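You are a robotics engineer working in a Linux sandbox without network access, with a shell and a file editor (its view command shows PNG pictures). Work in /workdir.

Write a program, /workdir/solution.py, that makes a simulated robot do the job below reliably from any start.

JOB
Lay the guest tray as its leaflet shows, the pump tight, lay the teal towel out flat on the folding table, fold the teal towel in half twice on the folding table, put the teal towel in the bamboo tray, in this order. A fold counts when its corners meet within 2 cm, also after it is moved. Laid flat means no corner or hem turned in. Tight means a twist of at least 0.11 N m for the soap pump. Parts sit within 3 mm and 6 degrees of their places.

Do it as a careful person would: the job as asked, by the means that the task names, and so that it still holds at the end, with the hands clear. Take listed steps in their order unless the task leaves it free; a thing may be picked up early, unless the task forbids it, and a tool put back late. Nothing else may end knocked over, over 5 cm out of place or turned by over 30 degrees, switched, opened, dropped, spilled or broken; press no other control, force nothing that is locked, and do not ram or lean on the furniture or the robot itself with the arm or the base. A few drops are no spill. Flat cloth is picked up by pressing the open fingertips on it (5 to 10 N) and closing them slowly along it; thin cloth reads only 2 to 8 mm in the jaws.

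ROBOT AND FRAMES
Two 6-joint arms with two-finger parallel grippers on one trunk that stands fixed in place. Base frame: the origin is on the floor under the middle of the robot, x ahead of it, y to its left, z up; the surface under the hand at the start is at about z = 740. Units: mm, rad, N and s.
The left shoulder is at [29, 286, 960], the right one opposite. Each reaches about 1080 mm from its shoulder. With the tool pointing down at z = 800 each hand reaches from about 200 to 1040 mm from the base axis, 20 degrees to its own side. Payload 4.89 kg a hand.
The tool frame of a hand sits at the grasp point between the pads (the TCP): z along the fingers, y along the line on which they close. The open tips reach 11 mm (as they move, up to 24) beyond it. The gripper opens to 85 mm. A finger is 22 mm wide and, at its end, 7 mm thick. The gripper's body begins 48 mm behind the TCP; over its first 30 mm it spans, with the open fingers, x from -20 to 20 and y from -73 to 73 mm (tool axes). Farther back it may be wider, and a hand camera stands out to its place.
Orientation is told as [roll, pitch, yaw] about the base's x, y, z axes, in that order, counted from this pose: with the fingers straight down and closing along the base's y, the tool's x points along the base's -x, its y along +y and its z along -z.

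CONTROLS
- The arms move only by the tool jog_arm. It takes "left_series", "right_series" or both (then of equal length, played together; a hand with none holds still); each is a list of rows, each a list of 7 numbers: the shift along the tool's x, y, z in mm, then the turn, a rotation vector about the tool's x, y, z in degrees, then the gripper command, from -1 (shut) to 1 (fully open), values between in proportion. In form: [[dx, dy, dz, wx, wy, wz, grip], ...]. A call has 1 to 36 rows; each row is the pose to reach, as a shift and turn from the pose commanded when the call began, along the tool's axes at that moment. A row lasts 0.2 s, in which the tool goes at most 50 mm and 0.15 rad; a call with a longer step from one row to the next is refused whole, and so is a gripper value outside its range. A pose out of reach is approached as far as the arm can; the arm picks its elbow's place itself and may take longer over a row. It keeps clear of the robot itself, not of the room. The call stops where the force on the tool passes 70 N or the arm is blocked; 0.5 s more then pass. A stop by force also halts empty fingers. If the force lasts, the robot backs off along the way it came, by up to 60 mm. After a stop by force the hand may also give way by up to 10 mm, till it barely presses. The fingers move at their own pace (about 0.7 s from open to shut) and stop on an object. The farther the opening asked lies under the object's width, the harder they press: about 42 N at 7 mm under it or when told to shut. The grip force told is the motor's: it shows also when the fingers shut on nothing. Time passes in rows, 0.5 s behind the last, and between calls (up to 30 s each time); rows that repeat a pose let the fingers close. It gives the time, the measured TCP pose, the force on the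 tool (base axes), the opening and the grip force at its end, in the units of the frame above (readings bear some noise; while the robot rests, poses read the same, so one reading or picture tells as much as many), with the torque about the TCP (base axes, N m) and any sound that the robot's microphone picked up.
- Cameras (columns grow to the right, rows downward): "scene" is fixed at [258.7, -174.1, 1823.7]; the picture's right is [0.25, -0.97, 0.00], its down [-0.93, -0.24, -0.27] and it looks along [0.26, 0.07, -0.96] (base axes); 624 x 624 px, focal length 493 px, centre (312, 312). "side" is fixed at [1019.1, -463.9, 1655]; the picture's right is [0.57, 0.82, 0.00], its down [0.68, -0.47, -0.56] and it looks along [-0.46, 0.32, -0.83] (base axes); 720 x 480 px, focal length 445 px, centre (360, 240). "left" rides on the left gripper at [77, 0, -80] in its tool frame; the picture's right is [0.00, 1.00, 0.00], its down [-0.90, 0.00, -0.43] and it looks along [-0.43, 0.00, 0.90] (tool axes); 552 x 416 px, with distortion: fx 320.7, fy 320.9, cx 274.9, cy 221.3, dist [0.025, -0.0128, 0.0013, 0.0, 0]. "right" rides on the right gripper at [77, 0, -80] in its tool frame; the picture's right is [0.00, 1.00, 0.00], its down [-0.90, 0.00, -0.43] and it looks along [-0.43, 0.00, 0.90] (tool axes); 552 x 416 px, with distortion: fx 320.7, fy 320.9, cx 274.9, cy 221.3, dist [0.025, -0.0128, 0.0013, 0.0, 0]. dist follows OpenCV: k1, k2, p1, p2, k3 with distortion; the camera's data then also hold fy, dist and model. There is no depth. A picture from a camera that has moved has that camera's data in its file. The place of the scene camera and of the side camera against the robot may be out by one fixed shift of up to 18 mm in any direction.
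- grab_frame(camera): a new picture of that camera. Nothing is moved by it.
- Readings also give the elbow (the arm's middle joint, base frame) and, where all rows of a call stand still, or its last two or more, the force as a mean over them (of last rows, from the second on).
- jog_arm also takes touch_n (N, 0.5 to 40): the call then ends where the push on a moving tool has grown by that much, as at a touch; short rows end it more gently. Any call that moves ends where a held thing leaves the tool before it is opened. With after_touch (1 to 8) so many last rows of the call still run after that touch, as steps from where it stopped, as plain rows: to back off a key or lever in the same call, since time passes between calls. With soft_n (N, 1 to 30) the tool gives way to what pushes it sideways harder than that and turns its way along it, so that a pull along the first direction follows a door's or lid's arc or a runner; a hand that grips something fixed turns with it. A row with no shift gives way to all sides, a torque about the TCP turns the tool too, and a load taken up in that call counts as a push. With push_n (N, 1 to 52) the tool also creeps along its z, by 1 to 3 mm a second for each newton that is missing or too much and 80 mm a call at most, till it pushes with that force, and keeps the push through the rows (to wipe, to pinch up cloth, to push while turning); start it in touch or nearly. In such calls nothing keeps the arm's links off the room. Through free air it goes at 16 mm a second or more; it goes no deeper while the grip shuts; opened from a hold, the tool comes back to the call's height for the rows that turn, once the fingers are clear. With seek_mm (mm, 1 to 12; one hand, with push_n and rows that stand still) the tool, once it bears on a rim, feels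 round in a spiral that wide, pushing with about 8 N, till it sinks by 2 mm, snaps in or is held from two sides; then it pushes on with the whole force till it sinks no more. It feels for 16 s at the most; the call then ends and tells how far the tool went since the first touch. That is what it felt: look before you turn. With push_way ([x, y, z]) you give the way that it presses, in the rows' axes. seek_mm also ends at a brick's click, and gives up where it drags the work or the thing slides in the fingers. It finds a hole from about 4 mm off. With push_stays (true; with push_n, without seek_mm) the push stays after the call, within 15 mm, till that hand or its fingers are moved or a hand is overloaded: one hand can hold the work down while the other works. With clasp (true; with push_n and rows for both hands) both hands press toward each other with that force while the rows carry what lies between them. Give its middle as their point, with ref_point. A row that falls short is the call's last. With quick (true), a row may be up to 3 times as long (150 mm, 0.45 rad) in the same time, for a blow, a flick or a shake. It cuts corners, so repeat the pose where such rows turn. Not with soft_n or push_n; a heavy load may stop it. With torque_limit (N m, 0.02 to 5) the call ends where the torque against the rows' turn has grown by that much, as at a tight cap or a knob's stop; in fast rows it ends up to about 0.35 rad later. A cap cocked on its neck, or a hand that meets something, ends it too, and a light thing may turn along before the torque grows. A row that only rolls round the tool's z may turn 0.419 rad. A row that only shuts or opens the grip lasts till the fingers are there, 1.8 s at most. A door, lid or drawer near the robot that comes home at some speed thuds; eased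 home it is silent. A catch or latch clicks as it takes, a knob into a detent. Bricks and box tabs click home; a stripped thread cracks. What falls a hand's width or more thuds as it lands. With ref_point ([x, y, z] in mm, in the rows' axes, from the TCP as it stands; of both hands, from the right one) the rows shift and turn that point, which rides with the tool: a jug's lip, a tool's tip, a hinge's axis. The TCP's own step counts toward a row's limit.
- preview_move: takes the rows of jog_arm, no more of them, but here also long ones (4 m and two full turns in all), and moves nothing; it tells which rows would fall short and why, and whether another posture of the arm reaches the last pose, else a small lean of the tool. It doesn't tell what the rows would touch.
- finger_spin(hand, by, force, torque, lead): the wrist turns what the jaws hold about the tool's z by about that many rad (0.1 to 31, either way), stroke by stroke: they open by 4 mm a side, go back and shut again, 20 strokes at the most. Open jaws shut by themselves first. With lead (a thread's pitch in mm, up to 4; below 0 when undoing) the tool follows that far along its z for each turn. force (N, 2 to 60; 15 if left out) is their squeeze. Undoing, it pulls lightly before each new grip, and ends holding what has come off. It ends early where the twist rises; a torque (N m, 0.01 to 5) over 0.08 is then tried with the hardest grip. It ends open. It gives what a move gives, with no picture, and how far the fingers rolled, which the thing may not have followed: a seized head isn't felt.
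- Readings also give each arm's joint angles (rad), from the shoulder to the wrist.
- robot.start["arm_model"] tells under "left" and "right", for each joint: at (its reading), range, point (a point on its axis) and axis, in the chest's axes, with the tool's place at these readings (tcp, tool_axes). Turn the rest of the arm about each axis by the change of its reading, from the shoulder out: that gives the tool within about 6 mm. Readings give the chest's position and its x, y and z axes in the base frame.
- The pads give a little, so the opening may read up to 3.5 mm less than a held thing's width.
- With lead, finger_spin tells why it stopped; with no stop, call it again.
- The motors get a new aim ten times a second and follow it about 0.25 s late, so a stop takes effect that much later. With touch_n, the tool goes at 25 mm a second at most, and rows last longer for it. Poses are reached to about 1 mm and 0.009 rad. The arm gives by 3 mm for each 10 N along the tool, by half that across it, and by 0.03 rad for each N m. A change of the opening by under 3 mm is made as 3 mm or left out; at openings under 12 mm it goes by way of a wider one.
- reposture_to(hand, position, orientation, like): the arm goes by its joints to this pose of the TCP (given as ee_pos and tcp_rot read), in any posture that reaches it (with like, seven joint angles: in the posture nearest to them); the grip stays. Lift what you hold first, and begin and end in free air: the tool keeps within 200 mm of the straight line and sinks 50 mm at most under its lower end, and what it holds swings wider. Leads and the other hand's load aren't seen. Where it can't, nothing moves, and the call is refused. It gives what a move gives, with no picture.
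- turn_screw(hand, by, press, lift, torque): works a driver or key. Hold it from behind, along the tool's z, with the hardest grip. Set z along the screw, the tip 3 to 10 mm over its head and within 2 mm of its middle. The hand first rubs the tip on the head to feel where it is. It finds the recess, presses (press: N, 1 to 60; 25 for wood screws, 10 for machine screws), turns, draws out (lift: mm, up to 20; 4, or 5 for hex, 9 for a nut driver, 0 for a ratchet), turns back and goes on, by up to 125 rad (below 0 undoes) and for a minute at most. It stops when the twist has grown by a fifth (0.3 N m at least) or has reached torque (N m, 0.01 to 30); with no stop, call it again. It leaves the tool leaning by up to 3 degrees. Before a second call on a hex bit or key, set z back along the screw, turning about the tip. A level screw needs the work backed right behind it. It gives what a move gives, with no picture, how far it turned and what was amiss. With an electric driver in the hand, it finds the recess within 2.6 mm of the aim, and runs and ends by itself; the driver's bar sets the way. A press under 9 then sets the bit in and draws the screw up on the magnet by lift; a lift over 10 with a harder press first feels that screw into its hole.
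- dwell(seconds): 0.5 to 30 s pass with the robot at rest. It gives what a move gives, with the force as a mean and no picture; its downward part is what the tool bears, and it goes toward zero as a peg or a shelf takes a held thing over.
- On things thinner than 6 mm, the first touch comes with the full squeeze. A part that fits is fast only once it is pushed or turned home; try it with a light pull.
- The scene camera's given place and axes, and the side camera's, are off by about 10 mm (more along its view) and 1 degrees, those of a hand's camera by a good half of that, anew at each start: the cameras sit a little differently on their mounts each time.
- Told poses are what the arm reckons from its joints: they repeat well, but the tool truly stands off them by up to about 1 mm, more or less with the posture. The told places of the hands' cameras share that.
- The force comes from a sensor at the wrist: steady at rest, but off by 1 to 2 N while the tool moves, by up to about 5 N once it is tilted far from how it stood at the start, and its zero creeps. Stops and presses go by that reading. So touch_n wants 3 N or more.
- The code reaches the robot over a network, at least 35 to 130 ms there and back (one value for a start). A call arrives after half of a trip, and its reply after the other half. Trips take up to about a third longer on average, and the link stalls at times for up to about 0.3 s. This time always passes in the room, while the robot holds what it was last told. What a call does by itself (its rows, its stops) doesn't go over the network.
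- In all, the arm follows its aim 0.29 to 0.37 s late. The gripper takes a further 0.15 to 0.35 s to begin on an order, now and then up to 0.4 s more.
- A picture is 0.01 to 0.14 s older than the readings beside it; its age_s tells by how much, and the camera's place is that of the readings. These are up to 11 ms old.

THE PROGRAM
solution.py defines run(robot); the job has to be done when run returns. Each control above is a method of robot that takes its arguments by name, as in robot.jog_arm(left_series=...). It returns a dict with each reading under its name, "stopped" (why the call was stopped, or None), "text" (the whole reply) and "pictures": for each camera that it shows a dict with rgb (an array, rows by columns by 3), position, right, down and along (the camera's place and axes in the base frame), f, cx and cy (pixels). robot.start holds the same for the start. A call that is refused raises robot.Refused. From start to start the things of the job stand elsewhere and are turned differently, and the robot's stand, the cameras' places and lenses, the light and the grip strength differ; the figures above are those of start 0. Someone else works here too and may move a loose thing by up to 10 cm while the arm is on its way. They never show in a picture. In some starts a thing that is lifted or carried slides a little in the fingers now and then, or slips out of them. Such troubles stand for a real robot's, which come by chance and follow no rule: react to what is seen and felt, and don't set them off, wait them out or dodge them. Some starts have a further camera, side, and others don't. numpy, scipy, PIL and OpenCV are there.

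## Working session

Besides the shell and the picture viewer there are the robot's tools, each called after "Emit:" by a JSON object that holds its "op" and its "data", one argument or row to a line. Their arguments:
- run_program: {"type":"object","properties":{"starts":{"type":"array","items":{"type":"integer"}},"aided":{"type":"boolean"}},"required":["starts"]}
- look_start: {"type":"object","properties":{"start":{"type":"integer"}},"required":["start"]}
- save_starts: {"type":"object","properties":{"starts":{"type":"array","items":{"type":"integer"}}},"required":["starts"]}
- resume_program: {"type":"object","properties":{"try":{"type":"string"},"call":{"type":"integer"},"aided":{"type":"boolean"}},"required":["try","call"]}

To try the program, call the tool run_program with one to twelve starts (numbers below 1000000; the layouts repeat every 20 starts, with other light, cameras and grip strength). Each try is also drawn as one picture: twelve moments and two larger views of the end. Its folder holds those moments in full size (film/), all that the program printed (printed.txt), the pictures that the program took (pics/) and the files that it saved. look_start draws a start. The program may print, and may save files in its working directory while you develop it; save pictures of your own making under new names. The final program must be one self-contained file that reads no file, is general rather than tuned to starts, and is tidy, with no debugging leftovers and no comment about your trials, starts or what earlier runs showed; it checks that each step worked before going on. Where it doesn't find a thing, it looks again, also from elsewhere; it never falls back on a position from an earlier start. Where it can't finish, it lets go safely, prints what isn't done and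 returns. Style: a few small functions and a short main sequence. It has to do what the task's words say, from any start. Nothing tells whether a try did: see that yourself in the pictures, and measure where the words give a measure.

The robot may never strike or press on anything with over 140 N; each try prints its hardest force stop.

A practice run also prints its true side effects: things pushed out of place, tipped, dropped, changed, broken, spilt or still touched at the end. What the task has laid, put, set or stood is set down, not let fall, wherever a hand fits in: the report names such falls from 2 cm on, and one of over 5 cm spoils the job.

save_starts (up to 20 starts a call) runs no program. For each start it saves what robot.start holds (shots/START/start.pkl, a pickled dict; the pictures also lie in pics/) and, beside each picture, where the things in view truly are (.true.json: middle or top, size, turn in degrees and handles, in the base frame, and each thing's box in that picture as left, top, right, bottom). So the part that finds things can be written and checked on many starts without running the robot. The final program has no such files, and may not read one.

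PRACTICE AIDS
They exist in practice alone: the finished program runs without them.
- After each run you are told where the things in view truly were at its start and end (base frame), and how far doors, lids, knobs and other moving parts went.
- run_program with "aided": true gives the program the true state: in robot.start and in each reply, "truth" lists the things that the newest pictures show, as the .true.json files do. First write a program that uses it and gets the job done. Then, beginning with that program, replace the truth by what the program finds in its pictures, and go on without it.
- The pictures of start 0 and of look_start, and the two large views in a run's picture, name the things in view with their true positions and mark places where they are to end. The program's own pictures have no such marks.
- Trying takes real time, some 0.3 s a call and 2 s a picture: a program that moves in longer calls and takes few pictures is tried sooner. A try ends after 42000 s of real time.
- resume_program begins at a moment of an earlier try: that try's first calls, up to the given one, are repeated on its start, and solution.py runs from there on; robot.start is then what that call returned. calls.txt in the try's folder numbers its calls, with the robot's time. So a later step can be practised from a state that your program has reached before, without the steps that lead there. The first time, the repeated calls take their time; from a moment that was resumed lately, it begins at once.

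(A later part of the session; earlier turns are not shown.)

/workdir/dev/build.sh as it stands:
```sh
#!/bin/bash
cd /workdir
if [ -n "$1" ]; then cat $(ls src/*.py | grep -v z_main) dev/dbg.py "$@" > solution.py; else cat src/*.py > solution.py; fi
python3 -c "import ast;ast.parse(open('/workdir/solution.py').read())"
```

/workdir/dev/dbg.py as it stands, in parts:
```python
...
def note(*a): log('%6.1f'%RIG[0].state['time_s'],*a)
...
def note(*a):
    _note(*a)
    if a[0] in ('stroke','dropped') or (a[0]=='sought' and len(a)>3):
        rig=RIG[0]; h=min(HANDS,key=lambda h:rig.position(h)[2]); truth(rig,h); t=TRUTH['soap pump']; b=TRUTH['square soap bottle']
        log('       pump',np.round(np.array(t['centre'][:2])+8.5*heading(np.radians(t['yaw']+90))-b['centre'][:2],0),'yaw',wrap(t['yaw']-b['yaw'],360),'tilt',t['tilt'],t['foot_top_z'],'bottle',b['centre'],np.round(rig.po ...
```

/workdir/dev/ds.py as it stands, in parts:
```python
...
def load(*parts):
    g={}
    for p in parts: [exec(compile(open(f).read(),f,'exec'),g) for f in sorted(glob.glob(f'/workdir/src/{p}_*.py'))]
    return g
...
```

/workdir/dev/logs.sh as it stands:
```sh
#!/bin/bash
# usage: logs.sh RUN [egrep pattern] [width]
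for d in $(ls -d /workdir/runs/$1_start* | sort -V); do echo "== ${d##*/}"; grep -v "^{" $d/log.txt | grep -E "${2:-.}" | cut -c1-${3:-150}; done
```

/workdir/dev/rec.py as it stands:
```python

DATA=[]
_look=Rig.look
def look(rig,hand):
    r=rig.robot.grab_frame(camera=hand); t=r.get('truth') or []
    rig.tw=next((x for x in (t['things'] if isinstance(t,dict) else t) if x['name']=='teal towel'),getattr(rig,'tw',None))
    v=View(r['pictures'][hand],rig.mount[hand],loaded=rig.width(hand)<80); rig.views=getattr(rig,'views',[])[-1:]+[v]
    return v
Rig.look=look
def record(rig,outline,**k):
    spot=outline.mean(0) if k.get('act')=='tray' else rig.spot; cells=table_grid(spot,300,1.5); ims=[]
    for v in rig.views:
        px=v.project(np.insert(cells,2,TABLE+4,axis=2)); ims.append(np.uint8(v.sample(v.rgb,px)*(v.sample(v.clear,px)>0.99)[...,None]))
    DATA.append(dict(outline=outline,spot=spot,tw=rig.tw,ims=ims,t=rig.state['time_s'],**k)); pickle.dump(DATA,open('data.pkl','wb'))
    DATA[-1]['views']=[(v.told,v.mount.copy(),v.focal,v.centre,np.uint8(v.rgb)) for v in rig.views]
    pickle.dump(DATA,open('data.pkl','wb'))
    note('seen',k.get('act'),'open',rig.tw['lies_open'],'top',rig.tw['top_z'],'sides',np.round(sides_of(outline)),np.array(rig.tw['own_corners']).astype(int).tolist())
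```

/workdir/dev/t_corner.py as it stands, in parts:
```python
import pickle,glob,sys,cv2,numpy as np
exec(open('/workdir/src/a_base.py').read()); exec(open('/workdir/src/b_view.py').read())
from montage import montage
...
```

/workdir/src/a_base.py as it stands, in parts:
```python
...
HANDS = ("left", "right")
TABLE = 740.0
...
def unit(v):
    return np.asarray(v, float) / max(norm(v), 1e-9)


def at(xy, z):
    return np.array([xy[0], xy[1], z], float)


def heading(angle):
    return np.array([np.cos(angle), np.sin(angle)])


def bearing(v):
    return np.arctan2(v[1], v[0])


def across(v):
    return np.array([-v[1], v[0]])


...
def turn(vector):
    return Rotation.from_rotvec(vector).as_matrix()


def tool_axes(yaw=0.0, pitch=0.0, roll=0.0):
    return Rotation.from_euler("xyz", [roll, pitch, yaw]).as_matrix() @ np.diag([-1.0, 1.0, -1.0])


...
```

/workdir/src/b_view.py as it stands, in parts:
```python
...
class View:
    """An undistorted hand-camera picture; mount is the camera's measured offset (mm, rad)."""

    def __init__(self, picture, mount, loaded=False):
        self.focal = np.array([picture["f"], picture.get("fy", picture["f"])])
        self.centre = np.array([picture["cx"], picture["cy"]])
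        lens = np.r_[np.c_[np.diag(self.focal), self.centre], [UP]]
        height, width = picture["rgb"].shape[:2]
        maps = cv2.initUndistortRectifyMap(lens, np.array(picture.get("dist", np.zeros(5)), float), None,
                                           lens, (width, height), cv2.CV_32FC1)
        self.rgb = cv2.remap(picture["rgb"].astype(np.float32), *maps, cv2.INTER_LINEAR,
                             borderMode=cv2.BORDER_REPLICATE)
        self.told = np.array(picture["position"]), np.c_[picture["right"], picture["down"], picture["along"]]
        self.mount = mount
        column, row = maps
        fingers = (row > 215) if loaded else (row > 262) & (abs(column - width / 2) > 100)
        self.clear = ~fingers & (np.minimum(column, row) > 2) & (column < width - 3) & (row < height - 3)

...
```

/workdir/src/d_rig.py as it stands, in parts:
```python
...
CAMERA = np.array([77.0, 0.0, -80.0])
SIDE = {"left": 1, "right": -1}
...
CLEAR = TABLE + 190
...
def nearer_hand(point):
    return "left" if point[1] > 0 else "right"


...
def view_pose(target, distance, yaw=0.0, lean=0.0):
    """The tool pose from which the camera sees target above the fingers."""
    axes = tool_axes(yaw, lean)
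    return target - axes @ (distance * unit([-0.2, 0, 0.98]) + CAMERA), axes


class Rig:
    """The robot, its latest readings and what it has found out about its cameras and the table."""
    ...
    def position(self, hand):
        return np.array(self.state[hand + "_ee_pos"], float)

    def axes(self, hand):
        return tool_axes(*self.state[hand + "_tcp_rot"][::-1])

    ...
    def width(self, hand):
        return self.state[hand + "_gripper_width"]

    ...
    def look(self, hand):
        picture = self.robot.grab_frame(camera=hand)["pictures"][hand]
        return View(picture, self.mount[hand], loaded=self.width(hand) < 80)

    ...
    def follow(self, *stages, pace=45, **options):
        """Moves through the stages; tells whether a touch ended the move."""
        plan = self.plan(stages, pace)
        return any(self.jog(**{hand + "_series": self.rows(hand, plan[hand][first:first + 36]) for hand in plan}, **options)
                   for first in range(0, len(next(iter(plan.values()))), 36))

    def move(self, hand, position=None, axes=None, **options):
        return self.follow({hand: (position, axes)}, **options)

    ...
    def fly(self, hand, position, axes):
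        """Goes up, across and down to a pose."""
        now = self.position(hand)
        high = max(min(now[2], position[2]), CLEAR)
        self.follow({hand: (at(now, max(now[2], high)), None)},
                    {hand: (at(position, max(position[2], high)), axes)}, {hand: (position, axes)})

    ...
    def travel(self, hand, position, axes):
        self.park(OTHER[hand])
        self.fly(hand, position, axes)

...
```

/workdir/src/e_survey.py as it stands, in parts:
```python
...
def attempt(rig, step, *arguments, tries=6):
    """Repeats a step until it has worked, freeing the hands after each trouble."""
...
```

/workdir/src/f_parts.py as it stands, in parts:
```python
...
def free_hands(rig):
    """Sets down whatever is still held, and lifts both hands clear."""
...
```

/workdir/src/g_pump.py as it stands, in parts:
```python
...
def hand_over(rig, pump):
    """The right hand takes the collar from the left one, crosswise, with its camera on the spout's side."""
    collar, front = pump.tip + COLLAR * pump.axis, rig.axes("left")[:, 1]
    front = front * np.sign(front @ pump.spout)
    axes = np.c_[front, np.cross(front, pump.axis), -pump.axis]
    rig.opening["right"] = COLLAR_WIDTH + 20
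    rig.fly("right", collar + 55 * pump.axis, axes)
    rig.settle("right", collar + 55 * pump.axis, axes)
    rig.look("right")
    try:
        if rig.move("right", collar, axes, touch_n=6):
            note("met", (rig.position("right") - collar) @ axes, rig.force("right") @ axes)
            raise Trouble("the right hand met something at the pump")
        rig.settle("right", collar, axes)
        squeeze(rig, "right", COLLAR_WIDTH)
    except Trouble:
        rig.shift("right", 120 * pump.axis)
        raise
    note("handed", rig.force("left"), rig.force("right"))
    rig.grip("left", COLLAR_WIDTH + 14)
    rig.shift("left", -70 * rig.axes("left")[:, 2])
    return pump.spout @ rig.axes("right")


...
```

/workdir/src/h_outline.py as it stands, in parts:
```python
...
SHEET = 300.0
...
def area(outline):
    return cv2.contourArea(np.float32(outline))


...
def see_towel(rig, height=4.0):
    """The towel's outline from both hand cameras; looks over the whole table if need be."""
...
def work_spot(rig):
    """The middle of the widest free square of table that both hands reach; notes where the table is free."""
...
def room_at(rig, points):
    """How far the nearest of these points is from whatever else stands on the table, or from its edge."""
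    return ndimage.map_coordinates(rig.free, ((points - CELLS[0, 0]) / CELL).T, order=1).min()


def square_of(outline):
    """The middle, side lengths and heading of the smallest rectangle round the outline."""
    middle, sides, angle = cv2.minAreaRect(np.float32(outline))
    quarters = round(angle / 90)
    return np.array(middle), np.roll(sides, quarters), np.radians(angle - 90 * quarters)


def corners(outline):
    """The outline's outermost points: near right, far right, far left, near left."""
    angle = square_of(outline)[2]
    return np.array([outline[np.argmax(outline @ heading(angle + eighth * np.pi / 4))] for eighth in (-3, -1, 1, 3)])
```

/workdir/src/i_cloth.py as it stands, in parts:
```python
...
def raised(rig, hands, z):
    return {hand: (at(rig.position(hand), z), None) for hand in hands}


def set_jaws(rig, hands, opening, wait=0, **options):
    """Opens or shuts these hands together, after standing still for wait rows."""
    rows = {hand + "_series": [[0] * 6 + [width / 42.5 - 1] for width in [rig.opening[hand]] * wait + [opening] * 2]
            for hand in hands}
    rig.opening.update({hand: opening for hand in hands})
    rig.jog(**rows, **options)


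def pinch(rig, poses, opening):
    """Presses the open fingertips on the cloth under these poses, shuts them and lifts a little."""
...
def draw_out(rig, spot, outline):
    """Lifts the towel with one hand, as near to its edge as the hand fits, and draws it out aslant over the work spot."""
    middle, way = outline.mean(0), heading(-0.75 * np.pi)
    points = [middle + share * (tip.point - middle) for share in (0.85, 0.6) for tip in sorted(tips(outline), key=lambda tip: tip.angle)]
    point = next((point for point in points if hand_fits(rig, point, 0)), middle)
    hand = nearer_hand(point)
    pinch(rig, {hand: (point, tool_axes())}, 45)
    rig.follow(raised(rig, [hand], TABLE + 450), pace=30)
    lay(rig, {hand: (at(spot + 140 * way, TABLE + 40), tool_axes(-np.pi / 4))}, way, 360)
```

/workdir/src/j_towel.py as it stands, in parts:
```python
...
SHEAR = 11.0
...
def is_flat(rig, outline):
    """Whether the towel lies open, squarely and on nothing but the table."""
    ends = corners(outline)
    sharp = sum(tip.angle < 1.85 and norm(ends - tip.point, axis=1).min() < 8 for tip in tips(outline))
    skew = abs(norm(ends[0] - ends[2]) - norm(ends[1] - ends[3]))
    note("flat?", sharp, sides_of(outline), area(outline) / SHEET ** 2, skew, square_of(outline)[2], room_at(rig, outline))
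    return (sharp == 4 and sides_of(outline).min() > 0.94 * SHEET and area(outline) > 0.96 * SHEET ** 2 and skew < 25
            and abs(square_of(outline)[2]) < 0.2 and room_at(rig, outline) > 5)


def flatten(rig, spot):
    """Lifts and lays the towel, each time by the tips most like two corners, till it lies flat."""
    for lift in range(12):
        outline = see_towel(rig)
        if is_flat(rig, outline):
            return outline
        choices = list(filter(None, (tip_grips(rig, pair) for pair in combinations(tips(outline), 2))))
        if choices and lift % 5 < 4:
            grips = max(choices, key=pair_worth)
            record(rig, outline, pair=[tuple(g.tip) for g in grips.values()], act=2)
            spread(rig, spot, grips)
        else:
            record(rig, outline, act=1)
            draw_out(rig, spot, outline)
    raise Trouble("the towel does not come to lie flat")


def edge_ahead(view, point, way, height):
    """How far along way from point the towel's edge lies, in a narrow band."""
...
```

View /workdir/view/a.png

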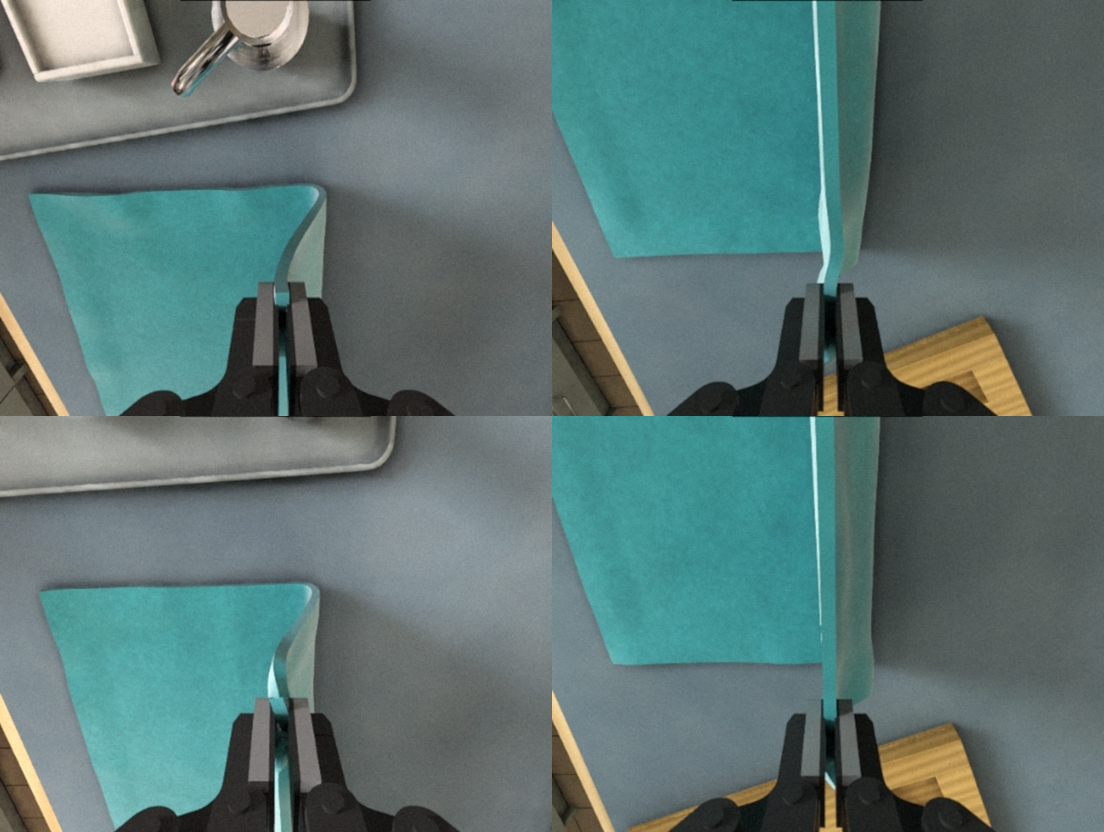

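```bash
cd /workdir && python3 - <<'E'
import re
def sub(f,a,b):
    s=open(f).read(); assert a in s,(f,a); open(f,'w').write(s.replace(a,b))
sub('src/b_view.py','''        fingers = (row > 215) if loaded else (row > 262) & (abs(column - width / 2) > 100)
''','''        aside = abs(column - width / 2)
        fingers = (row > 262) & (aside < row - 205 if shut else aside > 100)
''')
sub('src/b_view.py','loaded=False','shut=False')
sub('src/d_rig.py','loaded=self.width(hand) < 80','shut=self.width(hand) < 40')
sub('dev/rec.py','loaded=rig.width(hand)<80','shut=rig.width(hand)<40')
sub('src/j_towel.py','tip.angle < 1.85','tip.angle < 2.08')
sub('src/j_towel.py','if choices and lift % 5 < 4:','if choices and (lift % 5 < 4 or area(outline) > 0.7 * SHEET ** 2):')
sub('src/i_cloth.py','''    middle, way = outline.mean(0), heading(-0.75 * np.pi)
''','''    middle = outline.mean(0)
''')
sub('src/i_cloth.py','''    hand = nearer_hand(point)
    pinch(rig, {hand: (point''','''    hand = nearer_hand(point)
    way = heading(-SIDE[hand] * 0.75 * np.pi)
    pinch(rig, {hand: (point''')
sub('src/i_cloth.py','tool_axes(-np.pi / 4))}, way, 360)','tool_axes(-SIDE[hand] * np.pi / 4))}, way, 360)')
sub('src/g_pump.py','''    rig.look("right")
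''','')
E
grep -n "loaded" -r src dev/*.py | head
cat > dev/e6.py <<'E'

SHOTS=[]
def shot(rig,tag,hands,**k):
    views={h:rig.look(h) for h in hands}
    SHOTS.append(dict(tag=tag,cycle=rig.cycle,tw=rig.tw,t=rig.state['time_s'],pos={h:rig.position(h) for h in HANDS},axes={h:rig.axes(h) for h in HANDS},width={h:rig.width(h) for h in HANDS},
        views={h:(v.told,v.mount.copy(),v.focal,v.centre,cv2.imencode('.png',np.uint8(v.rgb))[1],np.packbits(v.clear)) for h,v in views.items()},**k))
    pickle.dump(SHOTS,open('shots.pkl','wb'))
    return views

def flip(rig, grips, goals, marks, way, height, short, opening, name):
    def poses(points, back, z, roll):
        return {hand: (at(points[hand] - back * way, TABLE + z), turn(roll * at(across(way), 0)) @ tool_axes(yaw))
                for hand, (_, yaw) in grips.items()}
    pinch(rig, poses({hand: point for hand, (point, _) in grips.items()}, 0, 0, -0.17), opening)
    rig.follow(poses(goals, 230, 110, 0), poses(goals, 170, 130, 0), pace=15)
    views=shot(rig,name+'A',grips,way=way,grips=grips,goals=goals,marks=marks,opening=opening,short=short)
    moved = {hand: edge_ahead(views[hand], marks[hand], way, height) for hand in grips}
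    goals = {hand: goals[hand] + moved[hand] * way for hand in grips}
    rig.follow(poses(goals, short + 50, 100, 0), pace=15)
    shot(rig,name+'B',grips,moved=moved)
    rig.follow(poses(goals, short+20, 75, 0.2),poses(goals, short, 48 + height / 2, 0.3), pace=15)
    shot(rig,name+'C',grips)
    set_jaws(rig, grips, 45, wait=2)
    rig.follow(raised(rig, grips, CLEAR), pace=25)

def fold_toward(rig, outline, variant):
    near_right, far_right, far_left, near_left = corners(outline)
    way = -heading(square_of(outline)[2])
    left, grips, goals, marks = -across(way), {}, {}, {}
    depth,opening,short=((13,49,32),(20,54,42))[variant]
    for hand, far, near in (("left", far_left, near_left), ("right", far_right, near_right)):
        inward = -SIDE[hand] * 20 * left
        grips[hand] = (far + inward + depth * way, bearing(-way) - np.pi / 2)
        goals[hand], marks[hand] = near + inward*0.9 + SHEAR * left, near + inward
    flip(rig, grips, goals, marks, way, 4, short, opening,'1')
    ends={'left':near_left-20*way,'right':near_right-20*way}
    for tag,off in (('1top',0),('1out',60)):
        rig.opening={h:85.0 for h in HANDS}
        rig.follow({h:(at(ends[h]+SIDE[h]*left*(off-77)+off*way,TABLE+130),turn(at(across(way),0)*off/200)@tool_axes(bearing(-way)-SIDE[h]*np.pi/2)) for h in HANDS} if off else
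                   {h:(at(ends[h]+SIDE[h]*left*(-25),TABLE+130),tool_axes(bearing(-way)-SIDE[h]*np.pi/2)) for h in HANDS})
        shot(rig,tag,HANDS)

def fold_across(rig, outline):
    near_right, far_right, far_left, near_left = corners(outline)
    way = unit(near_left - near_right)
    inward = across(way) * (across(way) @ (far_right - near_right)) * 0.45
    flip(rig, {"right": (near_right + inward + 15 * way, bearing(way) - np.pi / 2)}, {"right": near_left + inward},
         {"right": near_left + 0.3 * inward}, way, 10, 37, 55,'2')
    target=at(near_left-25*way,TABLE+15)
    for tag,yaw,lean,distance in (('2top',0,0.2,200),('2left',-np.pi/2,-0.45,220),('2near',0,-0.45,220),('2diag',-np.pi/4,-0.45,220)):
        try:
            rig.opening['right']=85
            p,a=view_pose(target,distance,yaw+np.pi*(tag!='2top')*0,lean)
            if tag!='2top': p,a=view_pose(target,distance,yaw,0.75)
            rig.fly('right',p,a) if tag=='2top' else rig.move('right',p,a)
            shot(rig,tag,['right'])
        except (Trouble,rig.robot.Refused) as t: note('trouble',tag,t)
        if tag=='2top': break
    for tag,yaw in (('2left',-np.pi/2),('2near',0.0)):
        p,a=view_pose(target,230,yaw,-0.75) if tag=='2near' else view_pose(target,230,yaw,0.3)
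        rig.fly('right',p,a); shot(rig,tag,['right'])

def run(robot):
    rig=Rig(robot)
    attempt(rig,survey,tries=2)
    rig.spot=spot=work_spot(rig); note('spot',spot,room_at(rig,spot[None])); np.save('free.npy',rig.free)
    for rig.cycle in range(8):
        if rig.state['time_s']>680: break
        try:
            o=flatten(rig,spot); record(rig,o,act='flat')
            variant=(rig.cycle+int(abs(spot[1])/4))%2
            fold_toward(rig,o,variant); o=see_towel(rig,8); record(rig,o,act='fold1',variant=variant,cycle=rig.cycle)
            fold_across(rig,o); o=see_towel(rig,14); record(rig,o,act='fold2',cycle=rig.cycle)
        except (Trouble,robot.Refused) as t:
            note('trouble',t); free_hands(rig)
E
python3 - <<'E'
import numpy as np
for f in 'a_base b_view c_fit c_pump c_table d_rig'.split(): exec(open(f'/workdir/src/{f}.py').read())
t=np.array([360,80,755.])
for yaw,lean in ((0,0.2),(-np.pi/2,0.3),(np.pi/2,0.3),(0,-0.75),(0,0.75),(np.pi,0.3)):
    p,a=view_pose(t,230,yaw,lean); print(round(yaw,2),lean,'tcp',np.round(p-t),'cam',np.round(p+a@CAMERA-t))
E
```

```text
0 0.2 tcp [ 59.   0. 136.] cam [ -0.   0. 230.]
-1.57 0.3 tcp [  0. -73. 130.] cam [  0. -23. 229.]
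1.57 0.3 tcp [  0.  73. 130.] cam [  0.  23. 229.]
0 -0.75 tcp [-76.   0. 127.] cam [-187.    0.  134.]
0 0.75 tcp [122.   0.  85.] cam [120.   0. 196.]
3.14 0.3 tcp [-73.   0. 130.] cam [-23.   0. 229.]
```

```bash
cd /workdir && python3 - <<'E'
s=open('dev/e6.py').read()
a=s.index("    for tag,off in (('1top'"); b=s.index("def fold_across")
s=s[:a]+'''    for tag,out,fwd in (('1top',-72,0),('1out',0,80)):
        rig.opening={h:85.0 for h in HANDS}
        rig.follow({h:(at(ends[h]+SIDE[h]*left*out+fwd*way,TABLE+130),tool_axes(bearing(-way)-SIDE[h]*np.pi/2)) for h in HANDS})
        shot(rig,tag,HANDS)

'''+s[b:]
a=s.index("    for tag,yaw,lean,distance in"); b=s.index("def run(")
s=s[:a]+'''    for tag,yaw,lean in (('2top',0,0.2),('2near',0,-0.45),('2diag',-np.pi/4,-0.45),('2left',-np.pi/2,-0.7)):
        p,a=view_pose(target,220,yaw,lean); rig.opening['left']=85
        rig.travel('left',p,a) if tag=='2top' else rig.move('left',p,a)
        shot(rig,tag,['left'])

'''+s[b:]
open('dev/e6.py','w').write(s)
E
dev/build.sh dev/rec.py dev/e6.py
```

```text
(no output)
```

Emit:
{"op": "run_program", "data": {
  "starts": [0,1,2,3,6,7,9,10,11,12,14,15],
  "aided": true
}}

```text
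start 0: the program ran to its end; ended at 941 s after 411 calls; force stops 0; side effects: none; picture: runs/033_start0/film.png
truly, at the start (base frame, mm): bamboo tray middle [556.0, -456.0, 750.0], turned -100.0 degrees; square soap bottle middle [571.0, 256.0, 788.0], turned -95.0 degrees; soap dish middle [483.0, 228.0, 757.0], turned -95.0 degrees; guest soap middle [406.0, 235.0, 755.0], turned -95.0 degrees; soap pump middle [556.0, 187.0, 801.0], turned -95.0 degrees; teal towel middle [594.0, -110.0, 764.0], its own corners [[611.0, -95.0, 743.0], [705.0, -64.0, 754.0], [593.0, -188.0, 782.0], [456.0, -43.0, 743.0]], 24% lying open; folding table top [740.0, -330.0, 740.0], turned -90.0 degrees; bamboo tray top [511.0, -448.0, 745.0], turned -100.0 degrees; soap things tray middle [488.0, 228.0, 773.0], turned -95.0 degrees; guest tray leaflet middle [886.0, -125.0, 873.0], turned -100.0 degrees
truly, at the end (base frame, mm): bamboo tray middle [556.0, -456.0, 750.0], turned -100.0 degrees; square soap bottle middle [571.0, 256.0, 788.0], turned -95.0 degrees; soap dish middle [483.0, 228.0, 757.0], turned -95.0 degrees; guest soap middle [406.0, 235.0, 755.0], turned -95.0 degrees; soap pump middle [556.0, 187.0, 801.0], turned -95.0 degrees; teal towel middle [483.0, -25.0, 753.0], its own corners [[411.0, 48.0, 743.0], [419.0, 54.0, 745.0], [413.0, 54.0, 759.0], [438.0, -49.0, 765.0]], 27% lying open; folding table top [740.0, -330.0, 740.0], turned -90.0 degrees; bamboo tray top [511.0, -448.0, 745.0], turned -100.0 degrees; soap things tray middle [488.0, 228.0, 773.0], turned -95.0 degrees

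start 1: the program ran to its end; ended at 970 s after 399 calls; force stops 0; side effects: none; picture: runs/033_start1/film.png
truly, at the start (base frame, mm): bamboo tray middle [641.0, -248.0, 750.0], turned -90.0 degrees; square soap bottle middle [674.0, 443.0, 788.0], turned -90.0 degrees; soap dish middle [589.0, 408.0, 757.0], turned -90.0 degrees; guest soap middle [512.0, 407.0, 755.0], turned -90.0 degrees; soap pump middle [465.0, 342.0, 769.0], turned 43.0 degrees; teal towel middle [681.0, 30.0, 764.0], its own corners [[700.0, 43.0, 743.0], [793.0, 69.0, 751.0], [671.0, -39.0, 763.0], [541.0, 83.0, 743.0]], 23% lying open; folding table top [840.0, -180.0, 740.0], turned -90.0 degrees; bamboo tray top [595.0, -248.0, 745.0], turned -90.0 degrees; soap things tray middle [594.0, 408.0, 773.0], turned -90.0 degrees
truly, at the end (base frame, mm): bamboo tray middle [595.0, -275.0, 750.0], turned -90.0 degrees; square soap bottle middle [674.0, 443.0, 788.0], turned -90.0 degrees; soap dish middle [589.0, 408.0, 757.0], turned -90.0 degrees; guest soap middle [512.0, 407.0, 755.0], turned -90.0 degrees; soap pump middle [465.0, 342.0, 769.0], turned 43.0 degrees; teal towel middle [613.0, 81.0, 743.0], its own corners [[473.0, 244.0, 743.0], [457.0, -63.0, 743.0], [760.0, -76.0, 743.0], [763.0, 215.0, 750.0]], 98% lying open; folding table top [840.0, -180.0, 740.0], turned -90.0 degrees; bamboo tray top [549.0, -275.0, 745.0], turned -90.0 degrees; soap things tray middle [594.0, 408.0, 773.0], turned -90.0 degrees; guest tray leaflet middle [1029.0, 28.0, 873.0], turned -102.0 degrees

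start 2: the program ran to its end; ended at 942 s after 404 calls; force stops 0; side effects: none; picture: runs/033_start2/film.png
truly, at the start (base frame, mm): bamboo tray middle [547.0, -249.0, 750.0], turned -95.0 degrees; square soap bottle middle [566.0, 396.0, 788.0], turned -83.0 degrees; soap dish middle [485.0, 351.0, 757.0], turned -83.0 degrees; guest soap middle [409.0, 342.0, 755.0], turned -83.0 degrees; soap pump middle [565.0, 325.0, 801.0], turned -83.0 degrees; teal towel middle [536.0, 60.0, 761.0], its own corners [[554.0, 64.0, 743.0], [656.0, 67.0, 754.0], [503.0, 94.0, 779.0], [408.0, 151.0, 743.0]], 24% lying open; folding table top [740.0, -230.0, 740.0], turned -90.0 degrees; bamboo tray top [501.0, -245.0, 745.0], turned -95.0 degrees; soap things tray middle [490.0, 351.0, 773.0], turned -83.0 degrees
truly, at the end (base frame, mm): bamboo tray middle [547.0, -249.0, 750.0], turned -95.0 degrees; square soap bottle middle [566.0, 396.0, 788.0], turned -83.0 degrees; soap dish middle [485.0, 351.0, 757.0], turned -83.0 degrees; guest soap middle [409.0, 342.0, 755.0], turned -83.0 degrees; soap pump middle [566.0, 324.0, 801.0], turned -83.0 degrees; teal towel middle [472.0, 120.0, 753.0], its own corners [[403.0, 192.0, 748.0], [414.0, 211.0, 754.0], [410.0, 195.0, 763.0], [390.0, 183.0, 743.0]], 28% lying open; folding table top [740.0, -230.0, 740.0], turned -90.0 degrees; bamboo tray top [501.0, -245.0, 745.0], turned -95.0 degrees; soap things tray middle [490.0, 351.0, 773.0], turned -83.0 degrees

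start 3: the program ran to its end; ended at 980 s after 447 calls; force stops 0; side effects: none; picture: runs/033_start3/film.png
truly, at the start (base frame, mm): bamboo tray middle [552.0, -538.0, 750.0], turned -103.0 degrees; square soap bottle middle [579.0, 249.0, 788.0], turned -88.0 degrees; soap dish middle [495.0, 212.0, 757.0], turned -88.0 degrees; guest soap middle [418.0, 209.0, 755.0], turned -88.0 degrees; soap pump middle [561.0, 100.0, 751.0], turned -106.0 degrees; teal towel middle [532.0, -57.0, 761.0], its own corners [[549.0, -54.0, 743.0], [646.0, -55.0, 751.0], [513.0, -11.0, 774.0], [406.0, 32.0, 743.0]], 25% lying open; folding table top [740.0, -380.0, 740.0], turned -90.0 degrees; bamboo tray top [507.0, -527.0, 745.0], turned -103.0 degrees; soap things tray middle [500.0, 212.0, 773.0], turned -88.0 degrees
truly, at the end (base frame, mm): bamboo tray middle [552.0, -538.0, 750.0], turned -103.0 degrees; square soap bottle middle [585.0, 260.0, 788.0], turned -84.0 degrees; soap dish middle [504.0, 220.0, 757.0], turned -84.0 degrees; guest soap middle [426.0, 211.0, 755.0], turned -83.0 degrees; soap pump middle [582.0, 161.0, 769.0], turned 92.0 degrees; teal towel middle [476.0, -40.0, 753.0], its own corners [[399.0, 23.0, 757.0], [413.0, 33.0, 763.0], [392.0, 18.0, 743.0], [412.0, 43.0, 753.0]], 27% lying open; folding table top [740.0, -380.0, 740.0], turned -90.0 degrees; bamboo tray top [507.0, -527.0, 745.0], turned -103.0 degrees; soap things tray middle [516.0, 225.0, 773.0], turned -80.0 degrees

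start 6: the program ran to its end; ended at 699 s after 322 calls; force stops 0; side effects: none; picture: runs/033_start6/film.png
truly, at the start (base frame, mm): bamboo tray middle [458.0, -281.0, 750.0], turned -67.0 degrees; square soap bottle middle [471.0, 373.0, 788.0], turned -90.0 degrees; soap dish middle [386.0, 338.0, 757.0], turned -90.0 degrees; guest soap middle [309.0, 337.0, 755.0], turned -90.0 degrees; soap pump middle [463.0, 303.0, 801.0], turned -90.0 degrees; teal towel middle [455.0, 84.0, 761.0], its own corners [[472.0, 89.0, 743.0], [575.0, 89.0, 754.0], [423.0, 119.0, 780.0], [326.0, 177.0, 743.0]], 24% lying open; folding table top [640.0, -230.0, 740.0], turned -90.0 degrees; bamboo tray top [416.0, -299.0, 745.0], turned -67.0 degrees; guest tray leaflet middle [772.0, -28.0, 873.0], turned -91.0 degrees; soap things tray middle [391.0, 338.0, 773.0], turned -90.0 degrees
truly, at the end (base frame, mm): bamboo tray middle [458.0, -281.0, 750.0], turned -67.0 degrees; square soap bottle middle [471.0, 373.0, 788.0], turned -90.0 degrees; soap dish middle [386.0, 338.0, 757.0], turned -90.0 degrees; guest soap middle [309.0, 337.0, 755.0], turned -90.0 degrees; soap pump middle [463.0, 303.0, 801.0], turned -90.0 degrees; teal towel middle [379.0, 131.0, 753.0], its own corners [[308.0, 205.0, 750.0], [301.0, 199.0, 743.0], [310.0, 197.0, 762.0], [323.0, 216.0, 757.0]], 28% lying open; folding table top [640.0, -230.0, 740.0], turned -90.0 degrees; bamboo tray top [416.0, -299.0, 745.0], turned -67.0 degrees; soap things tray middle [391.0, 338.0, 773.0], turned -90.0 degrees

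start 7: the program ran to its end; ended at 823 s after 340 calls; force stops 0; side effects: none; picture: runs/033_start7/film.png
truly, at the start (base frame, mm): bamboo tray middle [614.0, -280.0, 750.0], turned -68.0 degrees; square soap bottle middle [618.0, 335.0, 788.0], turned -89.0 degrees; soap dish middle [534.0, 298.0, 757.0], turned -89.0 degrees; guest soap middle [457.0, 296.0, 755.0], turned -89.0 degrees; soap pump middle [612.0, 265.0, 801.0], turned -89.0 degrees; teal towel middle [600.0, 35.0, 762.0], its own corners [[620.0, 43.0, 743.0], [718.0, 52.0, 752.0], [549.0, 69.0, 784.0], [472.0, 116.0, 743.0]], 23% lying open; folding table top [790.0, -280.0, 740.0], turned -90.0 degrees; bamboo tray top [572.0, -297.0, 745.0], turned -68.0 degrees; soap things tray middle [539.0, 298.0, 773.0], turned -89.0 degrees; guest tray leaflet middle [958.0, -87.0, 873.0], turned -84.0 degrees
truly, at the end (base frame, mm): bamboo tray middle [614.0, -280.0, 750.0], turned -68.0 degrees; square soap bottle middle [618.0, 335.0, 788.0], turned -89.0 degrees; soap dish middle [534.0, 298.0, 757.0], turned -89.0 degrees; guest soap middle [457.0, 296.0, 755.0], turned -89.0 degrees; soap pump middle [611.0, 265.0, 801.0], turned -88.0 degrees; teal towel middle [537.0, -33.0, 750.0], its own corners [[669.0, -134.0, 759.0], [522.0, -69.0, 762.0], [618.0, 81.0, 743.0], [468.0, -63.0, 742.0]], 49% lying open; folding table top [790.0, -280.0, 740.0], turned -90.0 degrees; bamboo tray top [572.0, -297.0, 745.0], turned -68.0 degrees; soap things tray middle [539.0, 298.0, 773.0], turned -89.0 degrees

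start 9: the program ran to its end; ended at 843 s after 386 calls; force stops 0; side effects: none; picture: runs/033_start9/film.png
truly, at the start (base frame, mm): bamboo tray middle [488.0, -331.0, 750.0], turned -79.0 degrees; square soap bottle middle [525.0, 402.0, 788.0], turned -93.0 degrees; soap dish middle [439.0, 372.0, 757.0], turned -93.0 degrees; guest soap middle [362.0, 375.0, 755.0], turned -93.0 degrees; soap pump middle [496.0, 294.0, 771.0], turned -126.0 degrees; teal towel middle [495.0, 67.0, 762.0], its own corners [[514.0, 72.0, 743.0], [614.0, 75.0, 754.0], [448.0, 101.0, 784.0], [375.0, 160.0, 743.0]], 23% lying open; folding table top [690.0, -230.0, 740.0], turned -90.0 degrees; bamboo tray top [443.0, -339.0, 745.0], turned -79.0 degrees; soap things tray middle [444.0, 371.0, 773.0], turned -93.0 degrees; guest tray leaflet middle [846.0, -35.0, 873.0], turned -86.0 degrees
truly, at the end (base frame, mm): bamboo tray middle [488.0, -331.0, 750.0], turned -79.0 degrees; square soap bottle middle [525.0, 402.0, 788.0], turned -93.0 degrees; soap dish middle [439.0, 372.0, 757.0], turned -93.0 degrees; guest soap middle [362.0, 375.0, 755.0], turned -93.0 degrees; soap pump middle [501.0, 292.0, 769.0], turned -96.0 degrees; teal towel middle [430.0, 98.0, 752.0], its own corners [[362.0, 162.0, 768.0], [354.0, 163.0, 745.0], [358.0, 172.0, 748.0], [365.0, 178.0, 751.0]], 26% lying open; folding table top [690.0, -230.0, 740.0], turned -90.0 degrees; bamboo tray top [443.0, -339.0, 745.0], turned -79.0 degrees; soap things tray middle [444.0, 371.0, 773.0], turned -93.0 degrees

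start 10: the program ran to its end; ended at 996 s after 428 calls; force stops 0; side effects: none; picture: runs/033_start10/film.png
truly, at the start (base frame, mm): bamboo tray middle [568.0, -358.0, 750.0], turned -83.0 degrees; square soap bottle middle [572.0, 416.0, 788.0], turned -91.0 degrees; soap dish middle [486.0, 383.0, 757.0], turned -91.0 degrees; guest soap middle [409.0, 384.0, 755.0], turned -91.0 degrees; soap pump middle [358.0, 326.0, 768.0], turned 60.0 degrees; teal towel middle [575.0, 21.0, 761.0], its own corners [[593.0, 26.0, 743.0], [689.0, 51.0, 754.0], [540.0, 47.0, 778.0], [436.0, 93.0, 743.0]], 25% lying open; folding table top [740.0, -230.0, 740.0], turned -90.0 degrees; bamboo tray top [522.0, -363.0, 745.0], turned -83.0 degrees; soap things tray middle [491.0, 382.0, 773.0], turned -91.0 degrees
truly, at the end (base frame, mm): bamboo tray middle [568.0, -358.0, 750.0], turned -83.0 degrees; square soap bottle middle [572.0, 416.0, 788.0], turned -91.0 degrees; soap dish middle [486.0, 383.0, 757.0], turned -91.0 degrees; guest soap middle [409.0, 384.0, 755.0], turned -91.0 degrees; soap pump middle [358.0, 326.0, 768.0], turned 60.0 degrees; teal towel middle [487.0, 90.0, 752.0], its own corners [[408.0, 156.0, 751.0], [415.0, 163.0, 751.0], [419.0, 154.0, 743.0], [410.0, 158.0, 761.0]], 26% lying open; folding table top [740.0, -230.0, 740.0], turned -90.0 degrees; bamboo tray top [522.0, -363.0, 745.0], turned -83.0 degrees

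start 11: the program ran to its end; ended at 945 s after 436 calls; force stops 0; side effects: none; picture: runs/033_start11/film.png
truly, at the start (base frame, mm): bamboo tray middle [501.0, -410.0, 750.0], turned -71.0 degrees; square soap bottle middle [535.0, 210.0, 788.0], turned -96.0 degrees; soap dish middle [447.0, 185.0, 757.0], turned -96.0 degrees; guest soap middle [370.0, 193.0, 755.0], turned -96.0 degrees; soap pump middle [519.0, 142.0, 801.0], turned -96.0 degrees; teal towel middle [495.0, -97.0, 761.0], its own corners [[513.0, -93.0, 743.0], [615.0, -90.0, 754.0], [463.0, -63.0, 778.0], [368.0, -5.0, 743.0]], 24% lying open; folding table top [690.0, -380.0, 740.0], turned -90.0 degrees; bamboo tray top [457.0, -425.0, 745.0], turned -71.0 degrees; guest tray leaflet middle [847.0, -173.0, 873.0], turned -90.0 degrees; soap things tray middle [452.0, 184.0, 773.0], turned -96.0 degrees
truly, at the end (base frame, mm): bamboo tray middle [501.0, -410.0, 750.0], turned -71.0 degrees; square soap bottle middle [534.0, 200.0, 788.0], turned -98.0 degrees; soap dish middle [445.0, 178.0, 757.0], turned -98.0 degrees; guest soap middle [368.0, 189.0, 755.0], turned -98.0 degrees; soap pump middle [515.0, 133.0, 801.0], turned -98.0 degrees; teal towel middle [412.0, 7.0, 752.0], its own corners [[330.0, 69.0, 749.0], [351.0, 91.0, 755.0], [338.0, 70.0, 743.0], [351.0, 81.0, 758.0]], 26% lying open; folding table top [690.0, -380.0, 740.0], turned -90.0 degrees; bamboo tray top [457.0, -425.0, 745.0], turned -71.0 degrees; soap things tray middle [450.0, 178.0, 773.0], turned -98.0 degrees

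start 12: the program ran to its end; ended at 876 s after 406 calls; force stops 0; side effects: none; picture: runs/033_start12/film.png
truly, at the start (base frame, mm): bamboo tray middle [610.0, -301.0, 750.0], turned -66.0 degrees; square soap bottle middle [617.0, 405.0, 788.0], turned -87.0 degrees; soap dish middle [534.0, 365.0, 757.0], turned -87.0 degrees; guest soap middle [457.0, 361.0, 755.0], turned -87.0 degrees; soap pump middle [612.0, 335.0, 801.0], turned -87.0 degrees; teal towel middle [653.0, 56.0, 761.0], its own corners [[669.0, 63.0, 743.0], [767.0, 72.0, 753.0], [628.0, 90.0, 776.0], [525.0, 145.0, 743.0]], 25% lying open; folding table top [790.0, -230.0, 740.0], turned -90.0 degrees; bamboo tray top [568.0, -320.0, 745.0], turned -66.0 degrees; soap things tray middle [539.0, 366.0, 773.0], turned -87.0 degrees
truly, at the end (base frame, mm): bamboo tray middle [610.0, -301.0, 750.0], turned -66.0 degrees; square soap bottle middle [617.0, 405.0, 788.0], turned -87.0 degrees; soap dish middle [534.0, 365.0, 757.0], turned -87.0 degrees; guest soap middle [457.0, 361.0, 755.0], turned -87.0 degrees; soap pump middle [612.0, 335.0, 801.0], turned -87.0 degrees; teal towel middle [532.0, 110.0, 753.0], its own corners [[462.0, 188.0, 748.0], [467.0, 187.0, 756.0], [471.0, 183.0, 762.0], [449.0, 174.0, 751.0]], 28% lying open; folding table top [790.0, -230.0, 740.0], turned -90.0 degrees; bamboo tray top [568.0, -320.0, 745.0], turned -66.0 degrees; soap things tray middle [539.0, 366.0, 773.0], turned -87.0 degrees

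start 14: the program ran to its end; ended at 734 s after 309 calls; force stops 0; side effects: none; picture: runs/033_start14/film.png
truly, at the start (base frame, mm): bamboo tray middle [565.0, -374.0, 750.0], turned -109.0 degrees; square soap bottle middle [586.0, 375.0, 788.0], turned -89.0 degrees; soap dish middle [501.0, 339.0, 757.0], turned -89.0 degrees; guest soap middle [424.0, 338.0, 755.0], turned -89.0 degrees; soap pump middle [524.0, 271.0, 764.0], turned 84.0 degrees; teal towel middle [568.0, -29.0, 761.0], its own corners [[586.0, -24.0, 743.0], [686.0, -4.0, 754.0], [533.0, 1.0, 778.0], [428.0, 43.0, 743.0]], 24% lying open; folding table top [740.0, -280.0, 740.0], turned -90.0 degrees; bamboo tray top [522.0, -359.0, 745.0], turned -109.0 degrees; soap things tray middle [506.0, 339.0, 773.0], turned -89.0 degrees
truly, at the end (base frame, mm): bamboo tray middle [565.0, -374.0, 750.0], turned -109.0 degrees; square soap bottle middle [586.0, 375.0, 788.0], turned -89.0 degrees; soap dish middle [501.0, 339.0, 757.0], turned -89.0 degrees; guest soap middle [424.0, 338.0, 755.0], turned -89.0 degrees; soap pump middle [524.0, 271.0, 764.0], turned 84.0 degrees; teal towel middle [553.0, 32.0, 743.0], its own corners [[697.0, 189.0, 745.0], [402.0, 166.0, 743.0], [408.0, -124.0, 743.0], [706.0, -109.0, 743.0]], 98% lying open; folding table top [740.0, -280.0, 740.0], turned -90.0 degrees; bamboo tray top [522.0, -359.0, 745.0], turned -109.0 degrees; guest tray leaflet middle [925.0, -87.0, 873.0], turned -93.0 degrees; soap things tray middle [506.0, 339.0, 773.0], turned -89.0 degrees

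start 15: the program ran to its end; ended at 692 s after 312 calls; force stops 0; side effects: none; picture: runs/033_start15/film.png
truly, at the start (base frame, mm): bamboo tray middle [566.0, -337.0, 750.0], turned -76.0 degrees; square soap bottle middle [570.0, 450.0, 788.0], turned -90.0 degrees; soap dish middle [484.0, 416.0, 757.0], turned -90.0 degrees; guest soap middle [407.0, 416.0, 755.0], turned -90.0 degrees; soap pump middle [561.0, 380.0, 801.0], turned -90.0 degrees; teal towel middle [579.0, 85.0, 761.0], its own corners [[599.0, 90.0, 742.0], [697.0, 114.0, 755.0], [534.0, 109.0, 779.0], [437.0, 151.0, 743.0]], 24% lying open; folding table top [740.0, -180.0, 740.0], turned -90.0 degrees; bamboo tray top [521.0, -348.0, 745.0], turned -76.0 degrees; soap things tray middle [489.0, 416.0, 773.0], turned -90.0 degrees; guest tray leaflet middle [905.0, 4.0, 873.0], turned -82.0 degrees
truly, at the end (base frame, mm): bamboo tray middle [566.0, -337.0, 750.0], turned -76.0 degrees; square soap bottle middle [570.0, 450.0, 788.0], turned -90.0 degrees; soap dish middle [484.0, 416.0, 757.0], turned -90.0 degrees; guest soap middle [407.0, 416.0, 755.0], turned -90.0 degrees; soap pump middle [561.0, 380.0, 801.0], turned -90.0 degrees; teal towel middle [490.0, 108.0, 752.0], its own corners [[412.0, 168.0, 758.0], [420.0, 186.0, 758.0], [425.0, 184.0, 750.0], [413.0, 180.0, 743.0]], 27% lying open; folding table top [740.0, -180.0, 740.0], turned -90.0 degrees; bamboo tray top [521.0, -348.0, 745.0], turned -76.0 degrees
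```

```bash
cd /workdir/dev && ./logs.sh 033 "trouble" 120; cat > fa.py <<'E'
import pickle,glob,sys,cv2,numpy as np
for f in 'a_base b_view c_fit c_pump c_table d_rig h_outline'.split(): exec(open(f'/workdir/src/{f}.py').read())
def mkview(t):
    told,mount,focal,centre,png,clear=t
    v=View.__new__(View); v.told,v.mount,v.focal,v.centre=told,mount,focal,centre
    v.rgb=cv2.imdecode(png,1).astype(np.float32); v.clear=np.unpackbits(clear)[:416*552].reshape(416,552)>0; return v
def cycles(*runs):
    out=[]
    for run in runs:
      for d in sorted(glob.glob(f'/workdir/runs/{run}_start*'),key=lambda s:int(s.split('start')[1])):
        try: S=pickle.load(open(d+'/shots.pkl','rb'))
        except FileNotFoundError: continue
        D=pickle.load(open(d+'/data.pkl','rb'))
        for c in sorted({s['cycle'] for s in S}):
            e={s['tag']:s for s in S if s['cycle']==c}; e['name']=f"{d.split('start')[1]}.{c}"
            t0=min(s['t'] for s in S if s['cycle']==c)
            e['flat']=[x for x in D if x['t']<t0][-1]
            for x in D:
                if x.get('cycle')==c: e[x['act']]=x
            for x in D: x.pop('views',None); x.pop('ims',None)
            C=np.array(e['flat']['tw']['own_corners'])[:,:2]; m=C.mean(0)
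            e['ix']=[int(np.argmax((C-m)@d)) for d in ((-1,-1),(1,-1),(1,1),(-1,1))]  # NR FR FL NL
            out.append(e)
    return out
def C(e,tag): return np.array(e[tag]['tw']['own_corners'])[e['ix']]
if __name__=='__main__':
    R=lambda x:np.round(x).astype(int).tolist()
    for e in cycles(*sys.argv[1:]):
        s=e['name'].ljust(5)
        if 'fold1' in e:
            w=e['1A']['way']; F=np.c_[w,-across(w)]  # along way (toward robot), left
            c=C(e,'fold1')[:,:2]; s+=f" v{e['fold1'].get('variant')} R{R((c[1]-c[0])@F)} L{R((c[2]-c[3])@F)}"
            s+=f" unroll {R([(c[1]-e['1C']['pos']['right'][:2])@w,(c[2]-e['1C']['pos']['left'][:2])@w])} w{[e['1C']['width'][h] for h in HANDS[::-1]]}"
            a=C(e,'1A'); s+=f" zA{R(a[1:3,2]-870)}"
        if 'fold2' in e:
            w=e['2A']['way']; F=np.c_[across(w),w]; c=C(e,'fold2')[:,:2]
            s+=f" | AL{R((c[2]-c[3])@F)} AR{R((c[1]-c[3])@F)} BR{R((c[0]-c[3])@F)} max {max(norm(p-q) for p,q in combinations(c,2)):.0f} w{e['2C']['width']['right']}"
        print(s)
E
python3 fa.py 033
```

```text
== 033_start0
 151.2 trouble stopped in row 4 (right hand): the held thing left the tool; the commanded pose is now the measured one
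 316.7 trouble stopped in row 3 (right hand): the held thing left the tool; the commanded pose is now the measured one
== 033_start1
 515.7 trouble the towel does not come to lie flat
 964.7 trouble the towel does not come to lie flat
== 033_start2
 236.4 trouble the fingers did not get the cloth
== 033_start3
== 033_start6
== 033_start7
 338.1 trouble the fingers did not get the cloth
 381.3 trouble stopped in row 3 (right hand): the held thing left the tool; the commanded pose is now the measured one
 557.5 trouble stopped in row 23 (right hand): the held thing left the tool; the commanded pose is now the measured one
 596.4 trouble stopped in row 3 (right hand): the held thing left the tool; the commanded pose is now the measured one
 804.1 trouble the fingers did not get the cloth
== 033_start9
 578.1 trouble the towel's lower edge is not to be seen
== 033_start10
== 033_start11
== 033_start12
== 033_start14
 316.0 trouble stopped in row 4 (right hand): the held thing left the tool; the commanded pose is now the measured one
 530.6 trouble stopped in row 3 (right hand): the held thing left the tool; the commanded pose is now the measured one
 651.4 trouble the fingers did not get the cloth
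 728.0 trouble stopped in row 3 (left hand): the held thing left the tool; the commanded pose is now the measured one
== 033_start15
 199.8 trouble the fingers did not get the cloth
0.2   v1 R[-12, 4] L[-10, 9] unroll [28, 27] w[3.9, 3.9] zA[-24, -22] | AL[-11, 9] AR[-24, 18] BR[-9, 4] max 30 w8.5
0.3   v0 R[5, 10] L[-7, 9] unroll [32, 24] w[3.9, 3.9] zA[-9, 0] | AL[-8, 6] AR[-2, 6] BR[-31, -96] max 106 w6.0
2.1   v0 R[9, 22] L[-9, 15] unroll [35, 23] w[3.2, 4.5] zA[-9, -22] | AL[-8, 15] AR[-4, 4] BR[-11, 9] max 17 w7.5
2.2   v1 R[2, 11] L[-14, 18] unroll [41, 25] w[4.5, 3.5] zA[-21, -26] | AL[-13, 9] AR[-24, 28] BR[-20, 12] max 37 w7.5
3.0   v1 R[8, 16] L[-8, 11] unroll [48, 33] w[4.8, 5.2] zA[-22, -21] | AL[-8, 11] AR[-3, 7] BR[-7, 9] max 14 w6.8
3.1   v0 R[2, 8] L[-3, 9] unroll [32, 26] w[4.0, 4.4] zA[-24, -21] | AL[-1, 8] AR[-4, 13] BR[-5, -3] max 16 w9.2
3.2   v1 R[14, 30] L[-21, 28] unroll [51, 24] w[5.2, 4.4] zA[-22, -21] | AL[-20, 25] AR[-7, 5] BR[-21, 15] max 32 w6.8
6.0   v0 R[7, 13] L[-10, 11] unroll [31, 24] w[2.8, 3.9] zA[-10, -11] | AL[-11, 9] AR[2, 4] BR[-3, 1] max 14 w6.7
6.1   v1 R[-7, 7] L[-8, 10] unroll [32, 30] w[3.9, 4.5] zA[-21, -20] | AL[-7, 6] AR[-22, 17] BR[-9, -2] max 28 w8.1
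9.0   v0 R[5, 8] L[-2, 7] unroll [33, 27] w[5.2, 4.0] zA[-4, -23] | AL[-3, 6] AR[-2, 6] BR[-3, -6] max 12 w8.0
9.1   v1 R[-1, 13] L[-18, 16] unroll [38, 23] w[4.4, 4.4] zA[-22, -25]
9.2   v0 R[-3, 13] L[-4, 10] unroll [26, 24] w[4.0, 4.0] zA[-22, -12] | AL[-4, 9] AR[-11, 15] BR[-8, -1] max 19 w6.4
10.0  v0 R[4, 13] L[2, 5] unroll [31, 43] w[3.2, 3.5] zA[-9, -10] | AL[1, 4] AR[9, 0] BR[7, -3] max 9 w6.7
10.1  v1 R[-3, 12] L[-21, 7] unroll [35, 19] w[4.5, 3.8] zA[-18, -3] | AL[-22, 6] AR[-8, 17] BR[0, 11] max 22 w7.7
10.2  v0 R[5, 17] L[4, 7] unroll [31, 40] w[3.8, 3.2] zA[-20, -19] | AL[4, 9] AR[11, 2] BR[9, 4] max 11 w6.4
11.0  v0 R[16, 62] L[-21, 19] unroll [45, 14] w[11.2, 5.2] zA[-20, -23] | AL[-17, 21] AR[-3, -28] BR[-19, 9] max 51 w7.2
11.1  v1 R[0, 10] L[-8, 8] unroll [37, 32] w[6.8, 6.5] zA[-24, -23] | AL[-6, 1] AR[-13, 8] BR[-15, -6] max 16 w7.9
11.2  v0 R[27, 31] L[-13, 23] unroll [52, 18] w[4.9, 4.3] zA[-17, -21] | AL[-13, 21] AR[8, -1] BR[-13, 11] max 30 w7.2
12.0  v1 R[14, 28] L[-16, 19] unroll [53, 24] w[6.1, 4.4] zA[-21, -19] | AL[-15, 19] AR[0, -2] BR[-11, 8] max 26 w6.3
12.1  v0 R[10, 29] L[-17, 18] unroll [39, 13] w[4.4, 2.7] zA[-8, -22] | AL[-17, 18] AR[-9, 5] BR[-17, 7] max 25 w6.7
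12.2  v1 R[1, 17] L[-13, 15] unroll [38, 26] w[4.4, 4.4] zA[-22, -21] | AL[-13, 14] AR[-18, 13] BR[-22, 9] max 24 w6.7
14.0  v1 R[3, 15] L[-8, 11] unroll [42, 33] w[4.1, 3.6] zA[-13, -12] | AL[-7, 8] AR[-6, 12] BR[-7, 3] max 14 w7.6
15.1  v0 R[5, 13] L[-9, 7] unroll [32, 23] w[4.5, 9.9] zA[-11, -23] | AL[-7, 8] AR[1, 3] BR[-1, -6] max 15 w10.9
15.2  v1 R[-5, 7] L[-13, 12] unroll [34, 26] w[4.0, 4.5] zA[-28, -22] | AL[-12, 4] AR[-7, 6] BR[1, -12] max 21 w7.2
```

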